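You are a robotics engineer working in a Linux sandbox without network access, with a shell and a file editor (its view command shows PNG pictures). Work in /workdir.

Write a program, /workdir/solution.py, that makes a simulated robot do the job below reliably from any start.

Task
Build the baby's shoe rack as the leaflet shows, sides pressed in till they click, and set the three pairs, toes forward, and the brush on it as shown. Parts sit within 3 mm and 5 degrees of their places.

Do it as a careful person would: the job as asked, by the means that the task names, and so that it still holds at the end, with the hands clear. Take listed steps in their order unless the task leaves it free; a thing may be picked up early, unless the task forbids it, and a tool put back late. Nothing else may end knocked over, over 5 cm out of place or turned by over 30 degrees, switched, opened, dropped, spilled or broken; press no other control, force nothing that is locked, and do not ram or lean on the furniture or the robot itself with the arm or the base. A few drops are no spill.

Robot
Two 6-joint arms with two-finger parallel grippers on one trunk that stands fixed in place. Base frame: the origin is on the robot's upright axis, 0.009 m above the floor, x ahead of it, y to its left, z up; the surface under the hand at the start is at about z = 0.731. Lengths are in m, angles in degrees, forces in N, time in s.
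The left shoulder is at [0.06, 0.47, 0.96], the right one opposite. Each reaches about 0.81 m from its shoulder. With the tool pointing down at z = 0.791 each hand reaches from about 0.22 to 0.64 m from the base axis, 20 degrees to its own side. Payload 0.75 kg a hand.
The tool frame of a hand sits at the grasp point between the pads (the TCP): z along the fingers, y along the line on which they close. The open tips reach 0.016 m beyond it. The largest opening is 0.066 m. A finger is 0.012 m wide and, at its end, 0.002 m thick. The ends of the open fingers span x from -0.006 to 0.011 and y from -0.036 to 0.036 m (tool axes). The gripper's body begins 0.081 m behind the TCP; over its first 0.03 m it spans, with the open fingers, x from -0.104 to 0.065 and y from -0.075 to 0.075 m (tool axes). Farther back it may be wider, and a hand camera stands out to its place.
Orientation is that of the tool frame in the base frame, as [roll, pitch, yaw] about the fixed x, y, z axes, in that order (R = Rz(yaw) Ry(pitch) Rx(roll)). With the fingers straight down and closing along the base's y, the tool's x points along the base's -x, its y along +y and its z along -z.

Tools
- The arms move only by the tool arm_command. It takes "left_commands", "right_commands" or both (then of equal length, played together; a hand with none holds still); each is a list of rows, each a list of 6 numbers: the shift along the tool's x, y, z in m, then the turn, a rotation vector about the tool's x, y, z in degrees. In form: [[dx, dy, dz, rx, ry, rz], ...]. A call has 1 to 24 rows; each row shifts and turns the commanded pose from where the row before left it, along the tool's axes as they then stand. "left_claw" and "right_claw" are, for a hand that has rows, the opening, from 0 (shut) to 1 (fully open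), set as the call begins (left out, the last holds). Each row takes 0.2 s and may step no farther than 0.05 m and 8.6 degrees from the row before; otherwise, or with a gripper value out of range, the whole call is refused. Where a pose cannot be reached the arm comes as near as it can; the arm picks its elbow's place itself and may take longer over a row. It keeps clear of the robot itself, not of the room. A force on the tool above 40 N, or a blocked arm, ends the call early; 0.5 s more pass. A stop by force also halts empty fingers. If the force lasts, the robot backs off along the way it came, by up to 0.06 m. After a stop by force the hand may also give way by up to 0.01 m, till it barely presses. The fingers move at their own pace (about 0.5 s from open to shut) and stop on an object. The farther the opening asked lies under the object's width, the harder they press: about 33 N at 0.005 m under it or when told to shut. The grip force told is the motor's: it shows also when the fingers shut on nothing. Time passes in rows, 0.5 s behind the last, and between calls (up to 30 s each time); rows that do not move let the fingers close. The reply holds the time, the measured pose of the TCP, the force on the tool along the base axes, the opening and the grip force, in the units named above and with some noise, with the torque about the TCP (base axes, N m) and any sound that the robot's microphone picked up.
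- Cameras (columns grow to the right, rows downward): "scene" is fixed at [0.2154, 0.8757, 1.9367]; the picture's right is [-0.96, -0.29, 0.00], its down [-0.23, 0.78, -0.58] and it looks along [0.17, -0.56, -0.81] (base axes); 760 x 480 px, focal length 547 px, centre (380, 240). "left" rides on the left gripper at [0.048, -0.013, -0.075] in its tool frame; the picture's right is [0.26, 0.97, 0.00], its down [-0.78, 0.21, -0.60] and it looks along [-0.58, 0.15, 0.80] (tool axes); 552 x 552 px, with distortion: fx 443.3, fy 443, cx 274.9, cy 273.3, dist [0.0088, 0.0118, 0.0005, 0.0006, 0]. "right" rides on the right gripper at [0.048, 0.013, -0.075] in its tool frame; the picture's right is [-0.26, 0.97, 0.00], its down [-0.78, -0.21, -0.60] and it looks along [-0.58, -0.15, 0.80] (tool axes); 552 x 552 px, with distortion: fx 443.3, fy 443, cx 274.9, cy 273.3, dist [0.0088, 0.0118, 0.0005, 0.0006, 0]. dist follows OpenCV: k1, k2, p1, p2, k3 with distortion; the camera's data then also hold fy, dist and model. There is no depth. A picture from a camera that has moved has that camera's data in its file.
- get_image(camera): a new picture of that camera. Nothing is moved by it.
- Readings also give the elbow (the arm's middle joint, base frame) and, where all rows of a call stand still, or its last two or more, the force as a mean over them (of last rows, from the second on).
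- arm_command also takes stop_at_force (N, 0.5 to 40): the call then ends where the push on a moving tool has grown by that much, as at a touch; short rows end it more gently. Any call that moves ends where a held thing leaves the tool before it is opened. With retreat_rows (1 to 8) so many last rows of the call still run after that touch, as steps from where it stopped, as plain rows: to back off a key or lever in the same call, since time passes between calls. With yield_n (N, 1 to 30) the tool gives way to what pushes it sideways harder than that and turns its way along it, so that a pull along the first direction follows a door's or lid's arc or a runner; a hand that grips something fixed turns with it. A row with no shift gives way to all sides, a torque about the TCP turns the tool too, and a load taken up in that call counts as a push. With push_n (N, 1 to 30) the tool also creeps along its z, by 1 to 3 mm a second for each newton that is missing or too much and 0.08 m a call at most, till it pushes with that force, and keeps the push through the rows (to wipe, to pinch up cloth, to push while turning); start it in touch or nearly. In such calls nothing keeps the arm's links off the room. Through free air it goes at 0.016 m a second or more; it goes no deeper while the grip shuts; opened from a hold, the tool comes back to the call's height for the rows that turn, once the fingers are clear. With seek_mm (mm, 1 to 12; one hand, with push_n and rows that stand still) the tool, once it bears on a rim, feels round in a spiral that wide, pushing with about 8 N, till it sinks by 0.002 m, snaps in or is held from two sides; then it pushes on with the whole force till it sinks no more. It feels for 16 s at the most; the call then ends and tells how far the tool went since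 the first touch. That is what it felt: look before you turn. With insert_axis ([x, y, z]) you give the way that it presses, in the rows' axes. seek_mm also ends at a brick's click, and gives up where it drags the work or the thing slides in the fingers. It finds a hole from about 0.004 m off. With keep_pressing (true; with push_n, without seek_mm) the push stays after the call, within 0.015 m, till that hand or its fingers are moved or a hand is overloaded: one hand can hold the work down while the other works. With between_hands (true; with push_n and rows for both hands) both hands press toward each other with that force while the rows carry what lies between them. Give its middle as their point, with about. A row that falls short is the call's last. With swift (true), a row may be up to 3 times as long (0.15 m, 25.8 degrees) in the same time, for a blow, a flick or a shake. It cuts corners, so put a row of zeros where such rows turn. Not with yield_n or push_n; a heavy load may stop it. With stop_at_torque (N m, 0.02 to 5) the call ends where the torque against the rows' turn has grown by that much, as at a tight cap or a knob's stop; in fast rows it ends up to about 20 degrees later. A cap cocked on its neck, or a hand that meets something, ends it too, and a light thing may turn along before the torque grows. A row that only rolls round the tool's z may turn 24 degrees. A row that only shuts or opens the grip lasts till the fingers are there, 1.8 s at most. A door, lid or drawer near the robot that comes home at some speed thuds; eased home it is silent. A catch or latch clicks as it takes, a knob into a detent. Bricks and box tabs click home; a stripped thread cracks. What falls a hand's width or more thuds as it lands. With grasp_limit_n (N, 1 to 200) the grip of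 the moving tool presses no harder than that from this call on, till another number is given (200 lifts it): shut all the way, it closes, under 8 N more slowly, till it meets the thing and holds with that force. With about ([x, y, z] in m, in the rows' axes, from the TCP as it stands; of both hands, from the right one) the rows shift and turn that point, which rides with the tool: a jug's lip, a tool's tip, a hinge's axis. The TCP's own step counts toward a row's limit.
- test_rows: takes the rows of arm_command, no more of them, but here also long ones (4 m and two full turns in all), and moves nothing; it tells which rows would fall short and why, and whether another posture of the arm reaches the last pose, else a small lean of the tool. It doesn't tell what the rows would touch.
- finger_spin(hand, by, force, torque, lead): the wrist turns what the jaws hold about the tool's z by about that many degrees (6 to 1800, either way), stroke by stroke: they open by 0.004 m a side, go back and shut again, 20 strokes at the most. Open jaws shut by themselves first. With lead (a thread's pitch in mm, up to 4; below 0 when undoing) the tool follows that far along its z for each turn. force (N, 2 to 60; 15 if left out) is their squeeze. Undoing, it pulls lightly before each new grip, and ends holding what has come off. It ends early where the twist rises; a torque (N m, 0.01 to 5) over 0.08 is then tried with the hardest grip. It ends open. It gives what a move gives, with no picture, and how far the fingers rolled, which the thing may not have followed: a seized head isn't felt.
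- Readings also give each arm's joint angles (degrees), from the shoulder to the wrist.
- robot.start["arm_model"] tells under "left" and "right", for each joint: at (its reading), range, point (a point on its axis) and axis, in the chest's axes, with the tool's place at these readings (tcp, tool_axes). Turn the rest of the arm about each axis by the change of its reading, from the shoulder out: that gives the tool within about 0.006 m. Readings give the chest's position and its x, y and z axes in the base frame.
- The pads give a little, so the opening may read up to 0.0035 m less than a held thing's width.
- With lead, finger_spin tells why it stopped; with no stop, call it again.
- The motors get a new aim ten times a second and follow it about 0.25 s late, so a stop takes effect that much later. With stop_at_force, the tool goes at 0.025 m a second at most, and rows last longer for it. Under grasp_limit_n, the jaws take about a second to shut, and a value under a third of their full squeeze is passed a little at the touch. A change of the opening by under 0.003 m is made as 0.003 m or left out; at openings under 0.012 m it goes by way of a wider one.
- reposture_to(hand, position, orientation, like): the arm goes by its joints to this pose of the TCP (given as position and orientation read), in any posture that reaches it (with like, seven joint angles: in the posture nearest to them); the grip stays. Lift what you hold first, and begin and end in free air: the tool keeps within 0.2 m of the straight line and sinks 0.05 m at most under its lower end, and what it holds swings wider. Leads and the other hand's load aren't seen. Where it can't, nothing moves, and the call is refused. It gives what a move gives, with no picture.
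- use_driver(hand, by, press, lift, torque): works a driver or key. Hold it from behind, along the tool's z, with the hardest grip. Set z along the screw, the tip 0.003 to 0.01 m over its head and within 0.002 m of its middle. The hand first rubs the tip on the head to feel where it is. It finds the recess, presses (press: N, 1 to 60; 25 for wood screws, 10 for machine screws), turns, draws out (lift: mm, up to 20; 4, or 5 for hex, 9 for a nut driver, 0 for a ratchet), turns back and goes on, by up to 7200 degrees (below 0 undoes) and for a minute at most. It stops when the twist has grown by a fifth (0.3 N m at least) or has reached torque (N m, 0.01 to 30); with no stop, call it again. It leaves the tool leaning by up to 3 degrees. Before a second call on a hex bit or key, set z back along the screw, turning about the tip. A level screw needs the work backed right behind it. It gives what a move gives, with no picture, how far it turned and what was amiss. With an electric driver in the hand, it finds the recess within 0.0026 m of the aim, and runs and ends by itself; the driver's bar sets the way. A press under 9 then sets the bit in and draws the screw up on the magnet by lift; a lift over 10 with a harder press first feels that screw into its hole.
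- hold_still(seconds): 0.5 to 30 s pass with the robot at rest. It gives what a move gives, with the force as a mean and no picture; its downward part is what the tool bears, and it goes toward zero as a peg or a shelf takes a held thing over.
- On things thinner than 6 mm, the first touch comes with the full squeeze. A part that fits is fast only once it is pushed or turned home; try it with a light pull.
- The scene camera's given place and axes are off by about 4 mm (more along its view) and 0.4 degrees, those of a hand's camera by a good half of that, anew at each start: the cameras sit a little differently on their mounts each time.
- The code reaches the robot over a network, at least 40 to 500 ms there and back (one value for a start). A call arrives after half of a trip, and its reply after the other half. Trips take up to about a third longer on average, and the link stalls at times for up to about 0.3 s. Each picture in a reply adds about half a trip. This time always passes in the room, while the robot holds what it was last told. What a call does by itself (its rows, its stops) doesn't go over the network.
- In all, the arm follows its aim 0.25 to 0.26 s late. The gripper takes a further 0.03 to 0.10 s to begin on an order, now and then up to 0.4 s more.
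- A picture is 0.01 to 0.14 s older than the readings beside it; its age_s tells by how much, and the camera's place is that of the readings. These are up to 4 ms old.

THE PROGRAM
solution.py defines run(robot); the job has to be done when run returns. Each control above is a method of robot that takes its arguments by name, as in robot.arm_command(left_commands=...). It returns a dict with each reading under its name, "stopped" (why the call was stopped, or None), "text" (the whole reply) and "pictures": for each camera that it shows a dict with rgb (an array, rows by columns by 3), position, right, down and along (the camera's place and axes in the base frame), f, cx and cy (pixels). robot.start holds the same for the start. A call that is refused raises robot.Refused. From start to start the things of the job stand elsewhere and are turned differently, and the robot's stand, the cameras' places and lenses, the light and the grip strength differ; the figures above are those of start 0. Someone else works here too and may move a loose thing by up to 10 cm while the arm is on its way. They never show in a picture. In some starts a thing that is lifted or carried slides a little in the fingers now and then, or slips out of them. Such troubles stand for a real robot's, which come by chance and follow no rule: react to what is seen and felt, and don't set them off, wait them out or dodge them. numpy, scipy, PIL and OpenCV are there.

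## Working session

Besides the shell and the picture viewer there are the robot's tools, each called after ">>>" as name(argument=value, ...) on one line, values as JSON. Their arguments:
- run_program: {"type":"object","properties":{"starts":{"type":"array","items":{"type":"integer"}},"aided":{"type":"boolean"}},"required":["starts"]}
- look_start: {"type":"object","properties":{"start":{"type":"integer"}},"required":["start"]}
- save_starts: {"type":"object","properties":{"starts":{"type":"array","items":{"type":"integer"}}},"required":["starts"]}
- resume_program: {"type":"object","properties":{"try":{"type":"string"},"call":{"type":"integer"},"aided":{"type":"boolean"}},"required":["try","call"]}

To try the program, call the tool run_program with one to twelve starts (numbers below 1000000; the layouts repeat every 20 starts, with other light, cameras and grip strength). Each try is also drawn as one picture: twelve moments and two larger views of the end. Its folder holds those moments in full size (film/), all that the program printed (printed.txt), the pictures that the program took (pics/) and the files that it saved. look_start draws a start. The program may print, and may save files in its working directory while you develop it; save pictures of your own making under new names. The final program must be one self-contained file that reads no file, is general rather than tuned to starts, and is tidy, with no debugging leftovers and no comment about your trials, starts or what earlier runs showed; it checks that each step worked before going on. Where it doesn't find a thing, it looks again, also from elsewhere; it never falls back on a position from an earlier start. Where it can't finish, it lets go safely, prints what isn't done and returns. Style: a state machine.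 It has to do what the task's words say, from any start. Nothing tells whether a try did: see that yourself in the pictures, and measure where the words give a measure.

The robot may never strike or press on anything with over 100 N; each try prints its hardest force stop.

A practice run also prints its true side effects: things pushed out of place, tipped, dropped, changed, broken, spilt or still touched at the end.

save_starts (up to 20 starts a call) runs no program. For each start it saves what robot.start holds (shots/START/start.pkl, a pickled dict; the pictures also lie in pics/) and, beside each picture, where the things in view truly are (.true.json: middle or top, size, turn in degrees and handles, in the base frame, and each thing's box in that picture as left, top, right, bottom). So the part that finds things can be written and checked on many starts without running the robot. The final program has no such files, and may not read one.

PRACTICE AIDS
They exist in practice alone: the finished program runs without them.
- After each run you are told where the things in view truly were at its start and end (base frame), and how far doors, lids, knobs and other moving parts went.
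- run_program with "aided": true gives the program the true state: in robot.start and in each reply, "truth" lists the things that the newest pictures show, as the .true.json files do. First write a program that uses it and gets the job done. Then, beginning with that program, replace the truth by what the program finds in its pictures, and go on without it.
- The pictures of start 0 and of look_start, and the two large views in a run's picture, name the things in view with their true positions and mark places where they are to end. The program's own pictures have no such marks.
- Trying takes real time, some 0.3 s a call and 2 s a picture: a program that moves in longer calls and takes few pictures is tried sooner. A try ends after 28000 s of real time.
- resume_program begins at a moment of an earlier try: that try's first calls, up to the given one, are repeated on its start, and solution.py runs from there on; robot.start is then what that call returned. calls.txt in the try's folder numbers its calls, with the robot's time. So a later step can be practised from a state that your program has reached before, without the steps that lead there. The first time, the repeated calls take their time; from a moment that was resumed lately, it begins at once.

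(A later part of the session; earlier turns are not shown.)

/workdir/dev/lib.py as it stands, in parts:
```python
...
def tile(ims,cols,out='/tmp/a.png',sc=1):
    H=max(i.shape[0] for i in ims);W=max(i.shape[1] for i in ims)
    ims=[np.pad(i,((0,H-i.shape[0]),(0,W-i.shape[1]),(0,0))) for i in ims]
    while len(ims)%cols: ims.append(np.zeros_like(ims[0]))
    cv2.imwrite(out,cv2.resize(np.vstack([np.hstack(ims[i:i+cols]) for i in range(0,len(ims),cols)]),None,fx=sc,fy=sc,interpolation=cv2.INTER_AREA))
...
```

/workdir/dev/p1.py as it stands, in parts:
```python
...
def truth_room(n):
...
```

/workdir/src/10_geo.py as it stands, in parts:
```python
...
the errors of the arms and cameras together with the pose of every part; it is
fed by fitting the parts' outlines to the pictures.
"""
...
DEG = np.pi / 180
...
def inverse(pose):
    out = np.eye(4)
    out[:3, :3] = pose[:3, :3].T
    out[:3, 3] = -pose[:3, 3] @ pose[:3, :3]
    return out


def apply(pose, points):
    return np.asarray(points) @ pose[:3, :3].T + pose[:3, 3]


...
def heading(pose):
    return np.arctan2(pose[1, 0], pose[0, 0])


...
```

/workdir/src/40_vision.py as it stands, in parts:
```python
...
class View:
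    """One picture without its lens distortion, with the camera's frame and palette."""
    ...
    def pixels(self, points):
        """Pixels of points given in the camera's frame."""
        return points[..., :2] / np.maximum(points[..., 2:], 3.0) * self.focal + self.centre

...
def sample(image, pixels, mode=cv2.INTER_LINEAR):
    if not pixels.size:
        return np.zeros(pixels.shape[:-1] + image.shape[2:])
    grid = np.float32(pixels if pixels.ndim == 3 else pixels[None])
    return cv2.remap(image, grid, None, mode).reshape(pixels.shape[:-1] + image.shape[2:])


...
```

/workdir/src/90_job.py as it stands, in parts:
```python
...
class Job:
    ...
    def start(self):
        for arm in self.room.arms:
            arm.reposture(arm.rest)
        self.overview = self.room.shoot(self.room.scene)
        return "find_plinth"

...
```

```bash
cd /workdir; cat src/40_vision.py; sed -n '1,/^class ShoeShape/p' src/20_shapes.py | grep -v "^ *\[\?[-0-9\[]" | head -75
```

```text
# ------------------------------------------------------------------ vision

class Palette:
    """What each paint looks like to one camera: log(R/G), log(B/G) and log brightness."""

    def __init__(self):
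        self.mean = np.array([[-0.18, 0.12, 4.5], [0.2, -0.38, 4.9], [-0.25, -0.2, 5.0], [0.03, -0.08, 5.1],
                              [0.22, -1.15, 4.8], [0.95, -0.05, 4.3], [-0.7, -0.03, 4.5], [0.02, -0.05, 3.6]])
        self.sigma = np.array([[0.09, 0.1, 0.45], [0.1, 0.15, 0.5], [0.1, 0.1, 0.4], [0.05, 0.08, 0.35],
                               [0.15, 0.25, 0.5], [0.25, 0.25, 0.5], [0.18, 0.15, 0.5], [0.09, 0.1, 0.35]])
        self.learned = np.zeros(len(self.mean))

    @staticmethod
    def features(rgb):
        red, green, blue = np.moveaxis(np.log(rgb.astype(np.float32) + 6), -1, 0)
        return np.stack([red - green, blue - green, (red + green + blue) / 3], -1)

    def classify(self, rgb):
        """The probability of each paint, along a new last axis."""
        features = self.features(rgb)
        weight = np.stack([(1 + np.square((features - mean) / sigma).sum(-1) / 8) ** -5.5 / sigma.prod()
                           for mean, sigma in zip(np.float32(self.mean), np.float32(self.sigma))], -1)
        return weight / weight.sum(-1, keepdims=True)

    def learn(self, paint, rgb):
        if len(rgb) >= 20:
            self.learned[paint] += 1
            rate = max(0.1, 1 / (self.learned[paint] + 0.3))
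            change = rate * (np.median(self.features(rgb), 0) - self.mean[paint])
            self.mean[paint] += change
            if paint in (TABLE, WOOD, MINT):
                self.mean[self.learned == 0] += change / 3


class View:
    """One picture without its lens distortion, with the camera's frame and palette."""

    def __init__(self, picture, camera):
        self.camera = camera
        self.focal = np.array([picture["f"], picture.get("fy", picture["f"])], float)
        self.centre = np.array([picture["cx"], picture["cy"]]) - 0.5
        rgb = np.ascontiguousarray(picture["rgb"], np.uint8)
        if picture.get("dist") is not None:
            matrix = np.vstack([np.column_stack([np.diag(self.focal), self.centre]), UP])
            rgb = cv2.undistort(rgb, matrix, np.array(picture["dist"], float))
        self.rgb = rgb
        self.chances, self.fits = None, {}
        self.follow_camera()

    def follow_camera(self):
        self.pose = self.camera.frame.pose
        self.clear = np.zeros(self.rgb.shape[:2], np.uint8)
        self.clear[6:-6, 6:-6] = 1

    def chance(self, paints):
        """For each pixel, the probability that it shows one of the paints."""
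        if self.chances is None:
            self.chances = np.uint8(255 * self.camera.palette.classify(cv2.blur(self.rgb, (2, 2))))
        return np.float32(self.chances[..., paints].sum(2)) / 255

    def shows(self, points):
        pixels = self.pixels(points)
        return points[:, 2].max() > 30 and (pixels.max(0) > 0).all() and (pixels.min(0) < self.clear.shape[::-1]).all()

    def learn_colours(self, fit):
        edges = fit.edges
        inside, outside = (sample(self.rgb, edges.pixel + step * edges.normal) for step in (-3, 9))
        for paint in set(edges.paint) - {DARK}:
            self.camera.palette.learn(paint, inside[fit.hit & (edges.paint == paint)])
        self.camera.palette.learn(TABLE, outside[fit.hit & (edges.beyond == TABLE)])

    def pixels(self, points):
        """Pixels of points given in the camera's frame."""
        return points[..., :2] / np.maximum(points[..., 2:], 3.0) * self.focal + self.centre

    def rays(self, pixels):
        return np.column_stack([(pixels - self.centre) / self.focal, np.ones(len(pixels))])

    def cover(self, mask, points, margin):
        """Blanks the convex hull of points, given in the camera's frame, in a mask."""
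        points = points[points[:, 2] > 10]
        if len(points):
            hull = cv2.convexHull(np.clip(self.pixels(points), -2e4, 2e4).astype(np.int32))
            cv2.fillConvexPoly(mask, hull, 0)
            cv2.polylines(mask, [hull], True, 0, 2 * margin + 1)


def sample(image, pixels, mode=cv2.INTER_LINEAR):
    if not pixels.size:
        return np.zeros(pixels.shape[:-1] + image.shape[2:])
    grid = np.float32(pixels if pixels.ndim == 3 else pixels[None])
    return cv2.remap(image, grid, None, mode).reshape(pixels.shape[:-1] + image.shape[2:])


def cast(rays, bodies):
    """Depth and paint of what camera rays meet; bodies are (shape, pose in the camera)."""
    depth, paint = np.full(len(rays), np.inf), np.full(len(rays), TABLE)

    def entry(boxes, origin, slope):
        low, high = (boxes[:, :3] - origin) * slope[:, None], (boxes[:, 3:] - origin) * slope[:, None]
        near, far = np.minimum(low, high).max(2), np.maximum(low, high).min(2)
        return np.where((near < far) & (far > 0), near, np.inf)

    for shape, pose in bodies:
        origin, slope = inverse(pose)[:3, 3], 1 / (rays @ pose[:3, :3] + 1e-12)
        which = np.flatnonzero(entry(shape.bounds[None], origin, slope)[:, 0] < depth)
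        if len(which):
            near = entry(shape.boxes, origin, slope[which])
            nearer = near.min(1) < depth[which]
            depth[which[nearer]], paint[which[nearer]] = near.min(1)[nearer], shape.paints[near.argmin(1)][nearer]
    return depth, paint


def expected_edges(view, shape, pose, others):
    """Where a shape at a pose in the camera should show edges, and how they move with it."""
    line = shape.outline(inverse(pose)[:3, 3])
    point = apply(pose, line.point)
    pixel = view.pixels(point)
    along = view.pixels(point + 0.1 * line.along @ pose[:3, :3].T) - pixel
    normal = unit(along)[:, ::-1] * [1, -1]
    normal *= np.sign(((view.pixels(point + 0.1 * line.out @ pose[:3, :3].T) - pixel) * normal).sum(1))[:, None]
    keep = (point[:, 2] > 25) & (norm(along) * point[:, 2] > 0.03 * view.focal[0])
    keep = np.flatnonzero(keep & (sample(view.clear, pixel, cv2.INTER_NEAREST) > 0))
    probe = apply(pose, line.probe[keep])
    beside = view.pixels(probe) + np.reshape([0.02, 3.0, -3.0], (3, 1, 1)) * normal[keep]
    rays = view.rays(beside.reshape(-1, 2))
    depth, paint = (v.reshape(3, -1) for v in cast(rays, others))
    seen = (depth[[0, 2]] > probe[:, 2] - 2).all(0) & (depth[1] > probe[:, 2] - 6)
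    if isinstance(shape, BoxShape):
        own_depth, own_paint = (v.reshape(3, -1) for v in cast(rays, [(shape, pose)]))
        seen &= own_depth[0] > probe[:, 2] - 1
        paint = np.where(own_depth < depth, own_paint, paint)
    keep, beyond = keep[seen], paint[1][seen]
    point, normal = point[keep], normal[keep]
    lever = normal * view.focal / point[:, 2:]
    lever = np.column_stack([lever, -(lever * point[:, :2]).sum(1) / point[:, 2]]) @ pose[:3, :3]
    return Record(pixel=pixel[keep], normal=normal, paint=line.paint[keep], beyond=beyond,
                  crease=line.crease[keep], point=line.point[keep],
                  motion=np.hstack([lever, np.cross(line.point[keep], lever)]))


def found_edges(view, edges, reach):
    """The likeliest colour steps along each edge's normal: their offsets and their merits."""
    steps = np.arange(-reach - 4, reach + 4.1, 0.5)
    grid = edges.pixel[:, None] + steps[:, None] * edges.normal[:, None]
    along = (edges.normal[:, ::-1] * [1.3, -1.3])[:, None]
    colour = sum(np.float32(sample(view.rgb, grid + k * along)) for k in (-1, 0, 1)) / 3
    slope = norm(gaussian_filter1d(colour, 1.5, axis=1, order=1))
    colour = gaussian_filter1d(colour, 1.2, axis=1)
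    strength = slope / (colour.mean(2) + 25)
    peak = (slope > np.roll(slope, 1, 1)) & (slope >= np.roll(slope, -1, 1)) & (strength > 0.008)
    peak &= (np.abs(steps) <= reach) & (sample(view.clear, grid, cv2.INTER_NEAREST) > 0)
    row, at = np.nonzero(peak)
    inside, outside = colour[row, at - 4], colour[row, at + 4]
    own, beyond, each = edges.paint[row], edges.beyond[row], np.arange(len(row))
    within, without = view.camera.palette.classify(np.array([inside, outside]))
    contrast = np.where(own == beyond, np.where(inside.sum(1) > outside.sum(1), 1.0, 0.5),
                        1 - 0.6 * without[each, own])
    merit, offset = np.zeros(peak.shape), np.zeros(peak.shape)
    merit[row, at] = np.tanh(strength[row, at] / 0.035) * np.sqrt(within[each, own]) * contrast
    before, top, after = slope[row, at - 1], slope[row, at], slope[row, at + 1]
    offset[row, at] = steps[at] + 0.25 * (before - after) / (before - 2 * top + after)
    best = np.argsort(-merit, 1)[:, :3 if reach < 12 else 6]
    return np.take_along_axis(offset, best, 1), np.take_along_axis(merit, best, 1)


def search_twist(motion, offset, merit, width):
    """Anneals a swarm of whitened twists toward the one that explains the most edges."""
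    random = np.random.default_rng(0)
    rows = random.permutation(len(motion))[:140]
    motion, offset, merit = (np.float32(v[rows]) for v in (motion, offset, merit))
    swarm = 1.2 * random.standard_normal((1500 if width > 12 else 200, 6))
    blur = width / 2.5
    while True:
        miss = (np.float32(swarm) @ motion.T)[:, None] - offset.T
        score = (merit.T / (1 + np.square(miss / max(blur, 1.0)))).max(1).mean(1) - 0.004 * np.square(swarm).sum(1)
        elite = swarm[np.argsort(-score)[:16]]
        if blur < 1.0:
            return elite[0]
        step = np.linalg.cholesky(np.linalg.inv(6 * np.eye(6) + 6 * motion.T @ motion / len(motion) / blur ** 2))
        swarm = np.vstack([elite, np.repeat(elite, 14, 0) + random.standard_normal((224, 6)) @ step.T])
        blur *= 0.65


def plainness(edges):
    """How surely each edge shows: creases, like paints and edges in the shade of a foot count less."""
    return np.where(edges.crease | (edges.paint == edges.beyond) | (edges.point[:, 2] < 4), 0.25, 1.0)


def softening(information, shape):
    """The factor that keeps one fit from claiming more than the model of a shape is good for."""
    return np.linalg.inv(np.eye(6) + information * np.square(shape.error))


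def fit_shape(view, shape, pose, cov, others):
    """Fits a shape to a view from a pose in the camera with that covariance.

    Gives None if too little of it is in sight, else the share of its edges that were found
    and the measured twist in information form.
    """
    root = np.linalg.cholesky(cov + np.diag(np.square(shape.error)))
    twist = np.zeros(6)
    for stage in range(4):
        edges = expected_edges(view, shape, pose @ from_twist(twist), others)
        if len(edges.pixel) < 10:
            return None
        motion = edges.motion @ root
        width = np.percentile(norm(motion), 90)
        offset, merit = found_edges(view, edges, 4 if stage else int(min(3 * width + 3, 130)))
        offset += (edges.motion @ twist)[:, None]
        state = search_twist(motion, offset, merit, width) if stage == 0 and width > 1.5 \
            else np.linalg.solve(root, twist)
        precision = np.where(edges.crease, 0.3, 1.0) / (0.25 + 0.006 * len(motion))
        for tolerance in (2.0, 1.4, 1.0, 0.8):
            miss = offset - (motion @ state)[:, None]
            agreement = merit / (1 + np.square(miss / tolerance) / 2) ** 2
            target, weight = offset[range(len(miss)), agreement.argmax(1)], agreement.max(1) * precision
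            state = np.linalg.solve(np.eye(6) + motion.T * weight @ motion, motion.T * weight @ target)
        moved, twist = np.abs(edges.motion @ (root @ state - twist)).max(), root @ state
        if moved < 2.5:
            break
    hit = ((np.abs(miss) < 1.0 + 0.5 * norm(edges.motion[:, :3])[:, None]) & (merit > 0.25)).any(1)
    information, pull = edges.motion.T * weight @ edges.motion, edges.motion.T * weight @ target
    soften, plain = softening(information, shape), plainness(edges)
    return Record(share=np.average(hit, weights=plain), count=plain.sum(), twist=twist, surprise=norm(state),
                  information=soften @ information, pull=soften @ pull, edges=edges, hit=hit,
                  quality=agreement.max(1).mean())


# ------------------------------------------------------------------ shapes

TABLE, WOOD, MINT, WHITE, YELLOW, RED, TEAL, DARK = range(8)
GROOVE_X, GROOVE_FLOOR, PLINTH_TOP = 105.0, 5.4, 16.0
NOTCH_Y = (-110.0, -78.0, -46.0, -14.0, 20.0, 52.0, 84.0, 116.0)
STEP_HEIGHT = (40.0, 95.0)
HOLDER_X, HOLDER_FLOOR = 24.0, 5.0
# How well one fit can tell the pose of a shape with exact edges, and of one that is only roughly modelled.
FINE, ROUGH = spread(0.12, 0.12, 0.15, 0.06, 0.06, 0.04), spread(0.35, 0.4, 0.6, 0.8, 2, 0.6)


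class BoxShape:
    """A body made of boxes, each (x0, x1, y0, y1, z0, z1, paint, edge radii)."""

    def __init__(self, name, *boxes, error=FINE):
        self.name, self.error = name, error
        self.boxes = np.array([box[0:6:2] + box[1:6:2] for box in boxes], float)
        self.paints = np.array([box[6] for box in boxes])
        self.paint = self.paints[0]
        self.bounds = np.concatenate([self.boxes[:, :3].min(0), self.boxes[:, 3:].max(0)])
        self.solids = self.bounds[None]
        rows = np.array([row for box, given in zip(self.boxes, boxes)
                         for row in self.edge_samples(box, given[6], given[7])])
        self.point, self.face, self.flank = rows[:, 0:3], rows[:, 3:6], rows[:, 6:9]
        self.radius, self.edge_paint = rows[:, 9:10], rows[:, 10].astype(int)
        self.close_only = rows[:, 11] > 0

    def edge_samples(self, box, paint, radii):
        same = self.boxes[self.paints == paint]
        for (axis, a, b), sign_a, sign_b in itertools.product(((0, 2, 1), (1, 2, 0), (2, 1, 0)),
                                                              (-1, 1), (-1, 1)):
            length = box[3 + axis] - box[axis]
            count = int(np.sqrt(length) * 1.9 - 3.4)
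            face, flank = np.eye(3)[a] * sign_a, np.eye(3)[b] * sign_b
            for index in range(3 * count) if length > 40 else range(1, 3 * count, 3):
                point = np.where(face + flank > 0, box[3:], box[:3])
                point[axis] += 1.5 + (index + 0.5) / (3 * count) * (length - 3)
                beside = point + 0.1 * np.array([face - flank, flank - face, face + flank])
                inside = (beside[:, None] > same[:, :3]) & (beside[:, None] < same[:, 3:])
                if not inside.all(2).any():
                    yield [*point, *face, *flank, radii[axis], paint, index % 3 != 1]

    def outline(self, eye):
        """The edge samples that face an eye, given in the body's frame."""
        sight, distance = unit(eye - self.point), norm(eye - self.point)
        on_face, on_flank = (sight * self.face).sum(1), (sight * self.flank).sum(1)
        crease = (on_face > 0) & (on_flank > 0)
        along, diagonal = np.cross(self.face, self.flank), self.face + self.flank
        out = unit(np.cross(along, sight))
        out *= np.sign((out * np.where(crease[:, None], self.flank - self.face, diagonal)).sum(1))[:, None]
        point = self.point + self.radius * (np.where(crease[:, None], diagonal * 0.707, out) - diagonal)
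        steepness = np.where(crease, np.minimum(on_face, on_flank), np.maximum(on_face, on_flank))
        keep = (steepness > np.minimum(0.15, distance / 2400)) & ~(self.close_only & (distance > 135))
        return Record(point=point[keep], probe=self.point[keep], along=along[keep], out=out[keep],
                      paint=self.edge_paint[keep], crease=crease[keep])


# Cross-sections of a shoe's upper, toe first: y, middle x, half width, lower z, upper z.
SHOE_SECTIONS = np.array([
# Its strap: both y, middle x, half width, lower z, upper z; then the roundness of upper and strap.
SHOE_STRAP = np.array([-9.4, -1.0, -0.2, 17.6, 8.0, 32.2, 0.47, 0.88])


class ShoeShape:
```

```bash
cd /workdir/dev; sed -n 1,22p p1.py | cut -c1-240; cat > tb.py <<'E'
from p1 import *
ims=[]
for n in range(20):
    R=truth_room(n);v=View(R.robot.start['pictures']['scene'],R.scene)
    g=np.stack(np.meshgrid(np.arange(-800,800,5.),np.arange(650,-300,-5.)),-1);P=apply(R.plinth.pose,np.dstack([g,0*g[...,0]]))
    im=sample(v.rgb,v.pixels(apply(inverse(v.pose),P)))[...,::-1].copy()
    cv2.rectangle(im,(160-110,130-90),(160+110,130+32),(0,0,255),1);cv2.putText(im,'%d %d'%(n,heading(R.plinth.pose)/DEG+90),(2,15),0,.5,(0,0,255));ims.append(im)
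tile(ims,4)
E
python3 tb.py
```

```text
from lib import *
def truth_room(n):
    st=pickle.load(open(f'/workdir/shots/{n}/start.pkl','rb'));tr=truth(n);R=Room(Record(start=st,get_image=lambda camera:st));R.base.nominal=shift(z=-tr[0]['foot_top_z'][0]*1e3)
    v=R.shoot(R.scene)
    for t in tr:
        nm=[k for k in('plinth','slat','rail','brush','shoe','side') if k in t['name']][0];c=[p for p in R.parts if p.shape.name==nm and not p.known]
        if nm!='side' and c: c[0].settle(None,shift(*np.array(t['centre'][:2])*1e3)@turn(2,(t['yaw']+180*(nm=='shoe'))*DEG),LYING)
    R.match(v,R.plinth);R.discover_leaflet(v);R.front=R.plinth.pose[0,3]-135
    O=Obstacles(R.solids());R.holder.settle(None,max((shift(*R.plinth.pose[:3,3]+[x,y,0])@turn(2,a*DEG) for x in range(-60,61,15) for y in range(-230,-180,10) for a in range(-104,-73,3)),key=lambda P:O.distance(apply(P,skin(HOLDER))).min())
    for side, x in zip(R.parts[3:5], (-HOLDER_X, HOLDER_X)): side.settle(R.holder, shift(x, 0, HOLDER_FLOOR), LYING)
    R.pieces=[p for p in R.pieces if p.known or p.settle(None,shift(450,560),LYING) or 1]
    return R
def simulate(R):
    s=''
    for k in range(40):
        filled=[p.slot for p in R.pieces]
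        slots = next(filter(None, ([slot for slot in step if slot not in filled] for step in STEPS)), None)
        if not slots: return s+f' DONE {k}'
        m=next(filter(None, moves_toward(R, slots)), None)
        if not m: return s+f' FAIL {slots[0].shape.name}'
        g=gdesc(m.take.grasp).split()
        if not m.slot or m.cost>4 or g[1] not in('roll0','roll-0'): s+=f' {m.part.shape.name[:2]}{R.parts.index(m.part)}{m.take.arm.hand[0].upper()}{g[0][4:]}/{g[1][4:]}({m.cost:.0f})'+('' if m.slot else f'>z{m.leave.pose[2,3]:.0f}')
```

View /tmp/a.png

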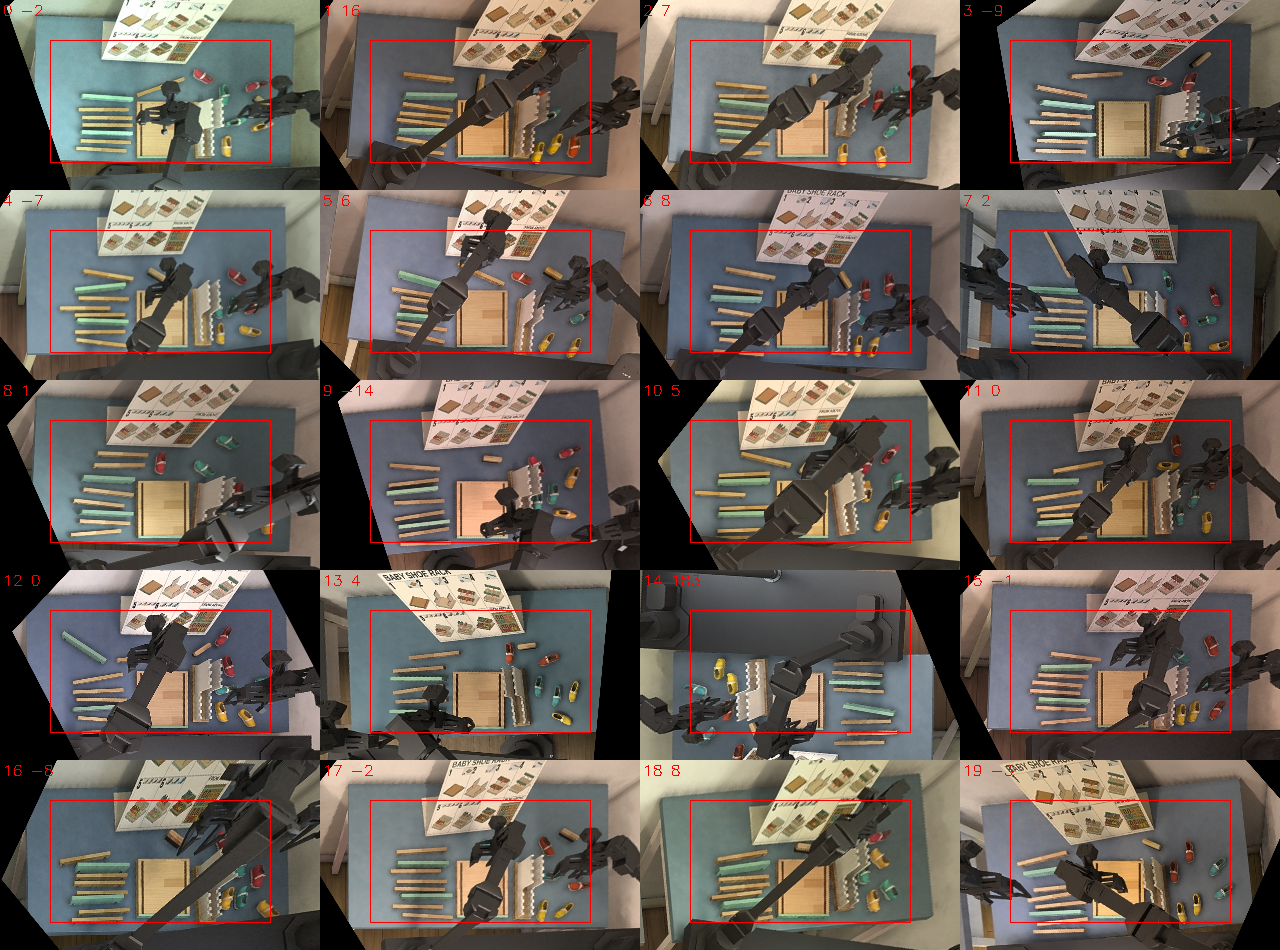

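```bash
cd /workdir; sed -n '/^def covariance/,/^$/p;/^class Frame/,$p' src/30_filter.py; grep -n "^def " src/10_geo.py | tr '\n' ' '; cat dev/q1.py | cut -c1-260
```

```text
class Frame:
    """An uncertain pose, relative to a parent frame or to the world."""

    def __init__(self, belief, parent, local, sigma):
        self.belief, self.parent, self.nominal = belief, parent, local
        self.block = belief.add(sigma)

    @property
    def local(self):
        return self.nominal @ from_twist(self.belief.x[self.block])

    @property
    def pose(self):
        return self.parent.pose @ self.local if self.parent else self.local

    def jacobian(self):
        """Twist of this frame, in its own axes, per change of the state."""
        out = np.zeros((6, len(self.belief.x)))
        out[:, self.block] = np.eye(6)
        return out + adjoint(inverse(self.local)) @ self.parent.jacobian() if self.parent else out

    def relative(self, other):
        if other is None:
            return self.pose, self.jacobian()
        pose = inverse(other.pose) @ self.pose
        return pose, self.jacobian() - adjoint(inverse(pose)) @ other.jacobian()

    def doubt(self, other=None):
        jacobian = self.relative(other)[1]
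        return np.sqrt(np.abs(np.diag(jacobian @ self.belief.cov @ jacobian.T)))

    def attach(self, parent):
        self.nominal, jacobian = self.relative(parent)
        self.parent = parent
        self.belief.substitute(self.block, jacobian)

    def put(self, parent, local, sigma):
        self.parent, self.nominal = parent, local
        self.belief.fade(self.block, np.zeros(6))
        self.blur(sigma)

    def blur(self, sigma):
        """Adds doubt, given along the parent's axes."""
        self.nominal = self.local
        self.belief.x[self.block] = 0
        self.belief.cov[self.block, self.block] += covariance(sigma, self.nominal)
25:def turn(axis, angle): 33:def shift(x=0.0, y=0.0, z=0.0): 39:def from_twist(twist): 45:def to_twist(pose): 49:def inverse(pose): 56:def apply(pose, points): 60:def adjoint(pose): 68:def norm(vectors): 72:def unit(vectors): 76:def heading(pose): 80:def spread(x, y, z, roll, pitch, yaw): 85:def covariance(sigma, pose): 91:def corners(box): 104:def links(q): 116:def solve_joints(tool): 133:def joint_jacobian(frames): 139:def gravity_torque(frames, load=0.0): from lib import *
def pics(run,base):
    d=f'/workdir/runs/{run}';L=pickle.load(open(d+'/log.pkl','rb'));fs=sorted(glob.glob(d+'/pics/*.png'),key=lambda f:int(f.split('/')[-1].split('_')[0]));I=[i for i,(n,k,r) in enumerate(L) if r['pictures']];fs=fs[-len(I):]
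    return {i+base+1:(L[i][2],f) for i,f in zip(I,fs)},{i+base+1:l[2] for i,l in enumerate(L)}
def view_at(R,P,A,n):
    r,f=P[n];(c,p),=r['pictures'].items();k=max(k for k in A if k<n and 'left_position' in A[k] and k not in P)
    for a in R.arms: a.read(A[k])
    R.robot=Record(get_image=lambda camera:{'pictures':{c:{**p,'rgb':cv2.imread(f)[:,:,::-1]}}})
    cam=R.arms[c=='right'].camera if c!='scene' else R.scene
    return R.shoot(cam)
if __name__=='__main__':
    P,A=pics('019_start6',399)
    for job,ns,h,lean in ((800,(815,821,825),0,0),(858,(871,),0,0),(907,(922,),0,0),(747,(764,771,775),1,20)):
        R=load_job(f'/workdir/runs/019_start6/job{job:04d}.pkl',None).room;part=R.parts[16];arm=R.arms[h];arm.read(A[ns[0]-2]);part.attach(arm.tool);part.blur(spread(2,2,2,2,2,2))
        for n in ns:
            v=view_at(R,P,A,n);pose,J=part.relative(v.camera.frame);out=[]
            for sx in (.76,.8,.84,.88,.92,.96,1):
              for sz in (1,1.05):
                S=copy.copy(part.shape);S.grid=S.grid*[sx,1,sz];S.strap=S.strap*[sx,1,sz]
                f=fit_shape(v,S,pose,J@R.belief.cov@J.T,R.bodies(v,part));out.append((round(f.quality,2),round(f.share,2),sx,sz,fmt(f.twist).tolist()))
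            print(n,arm.gap,*sorted(out)[::-1][:2])
```

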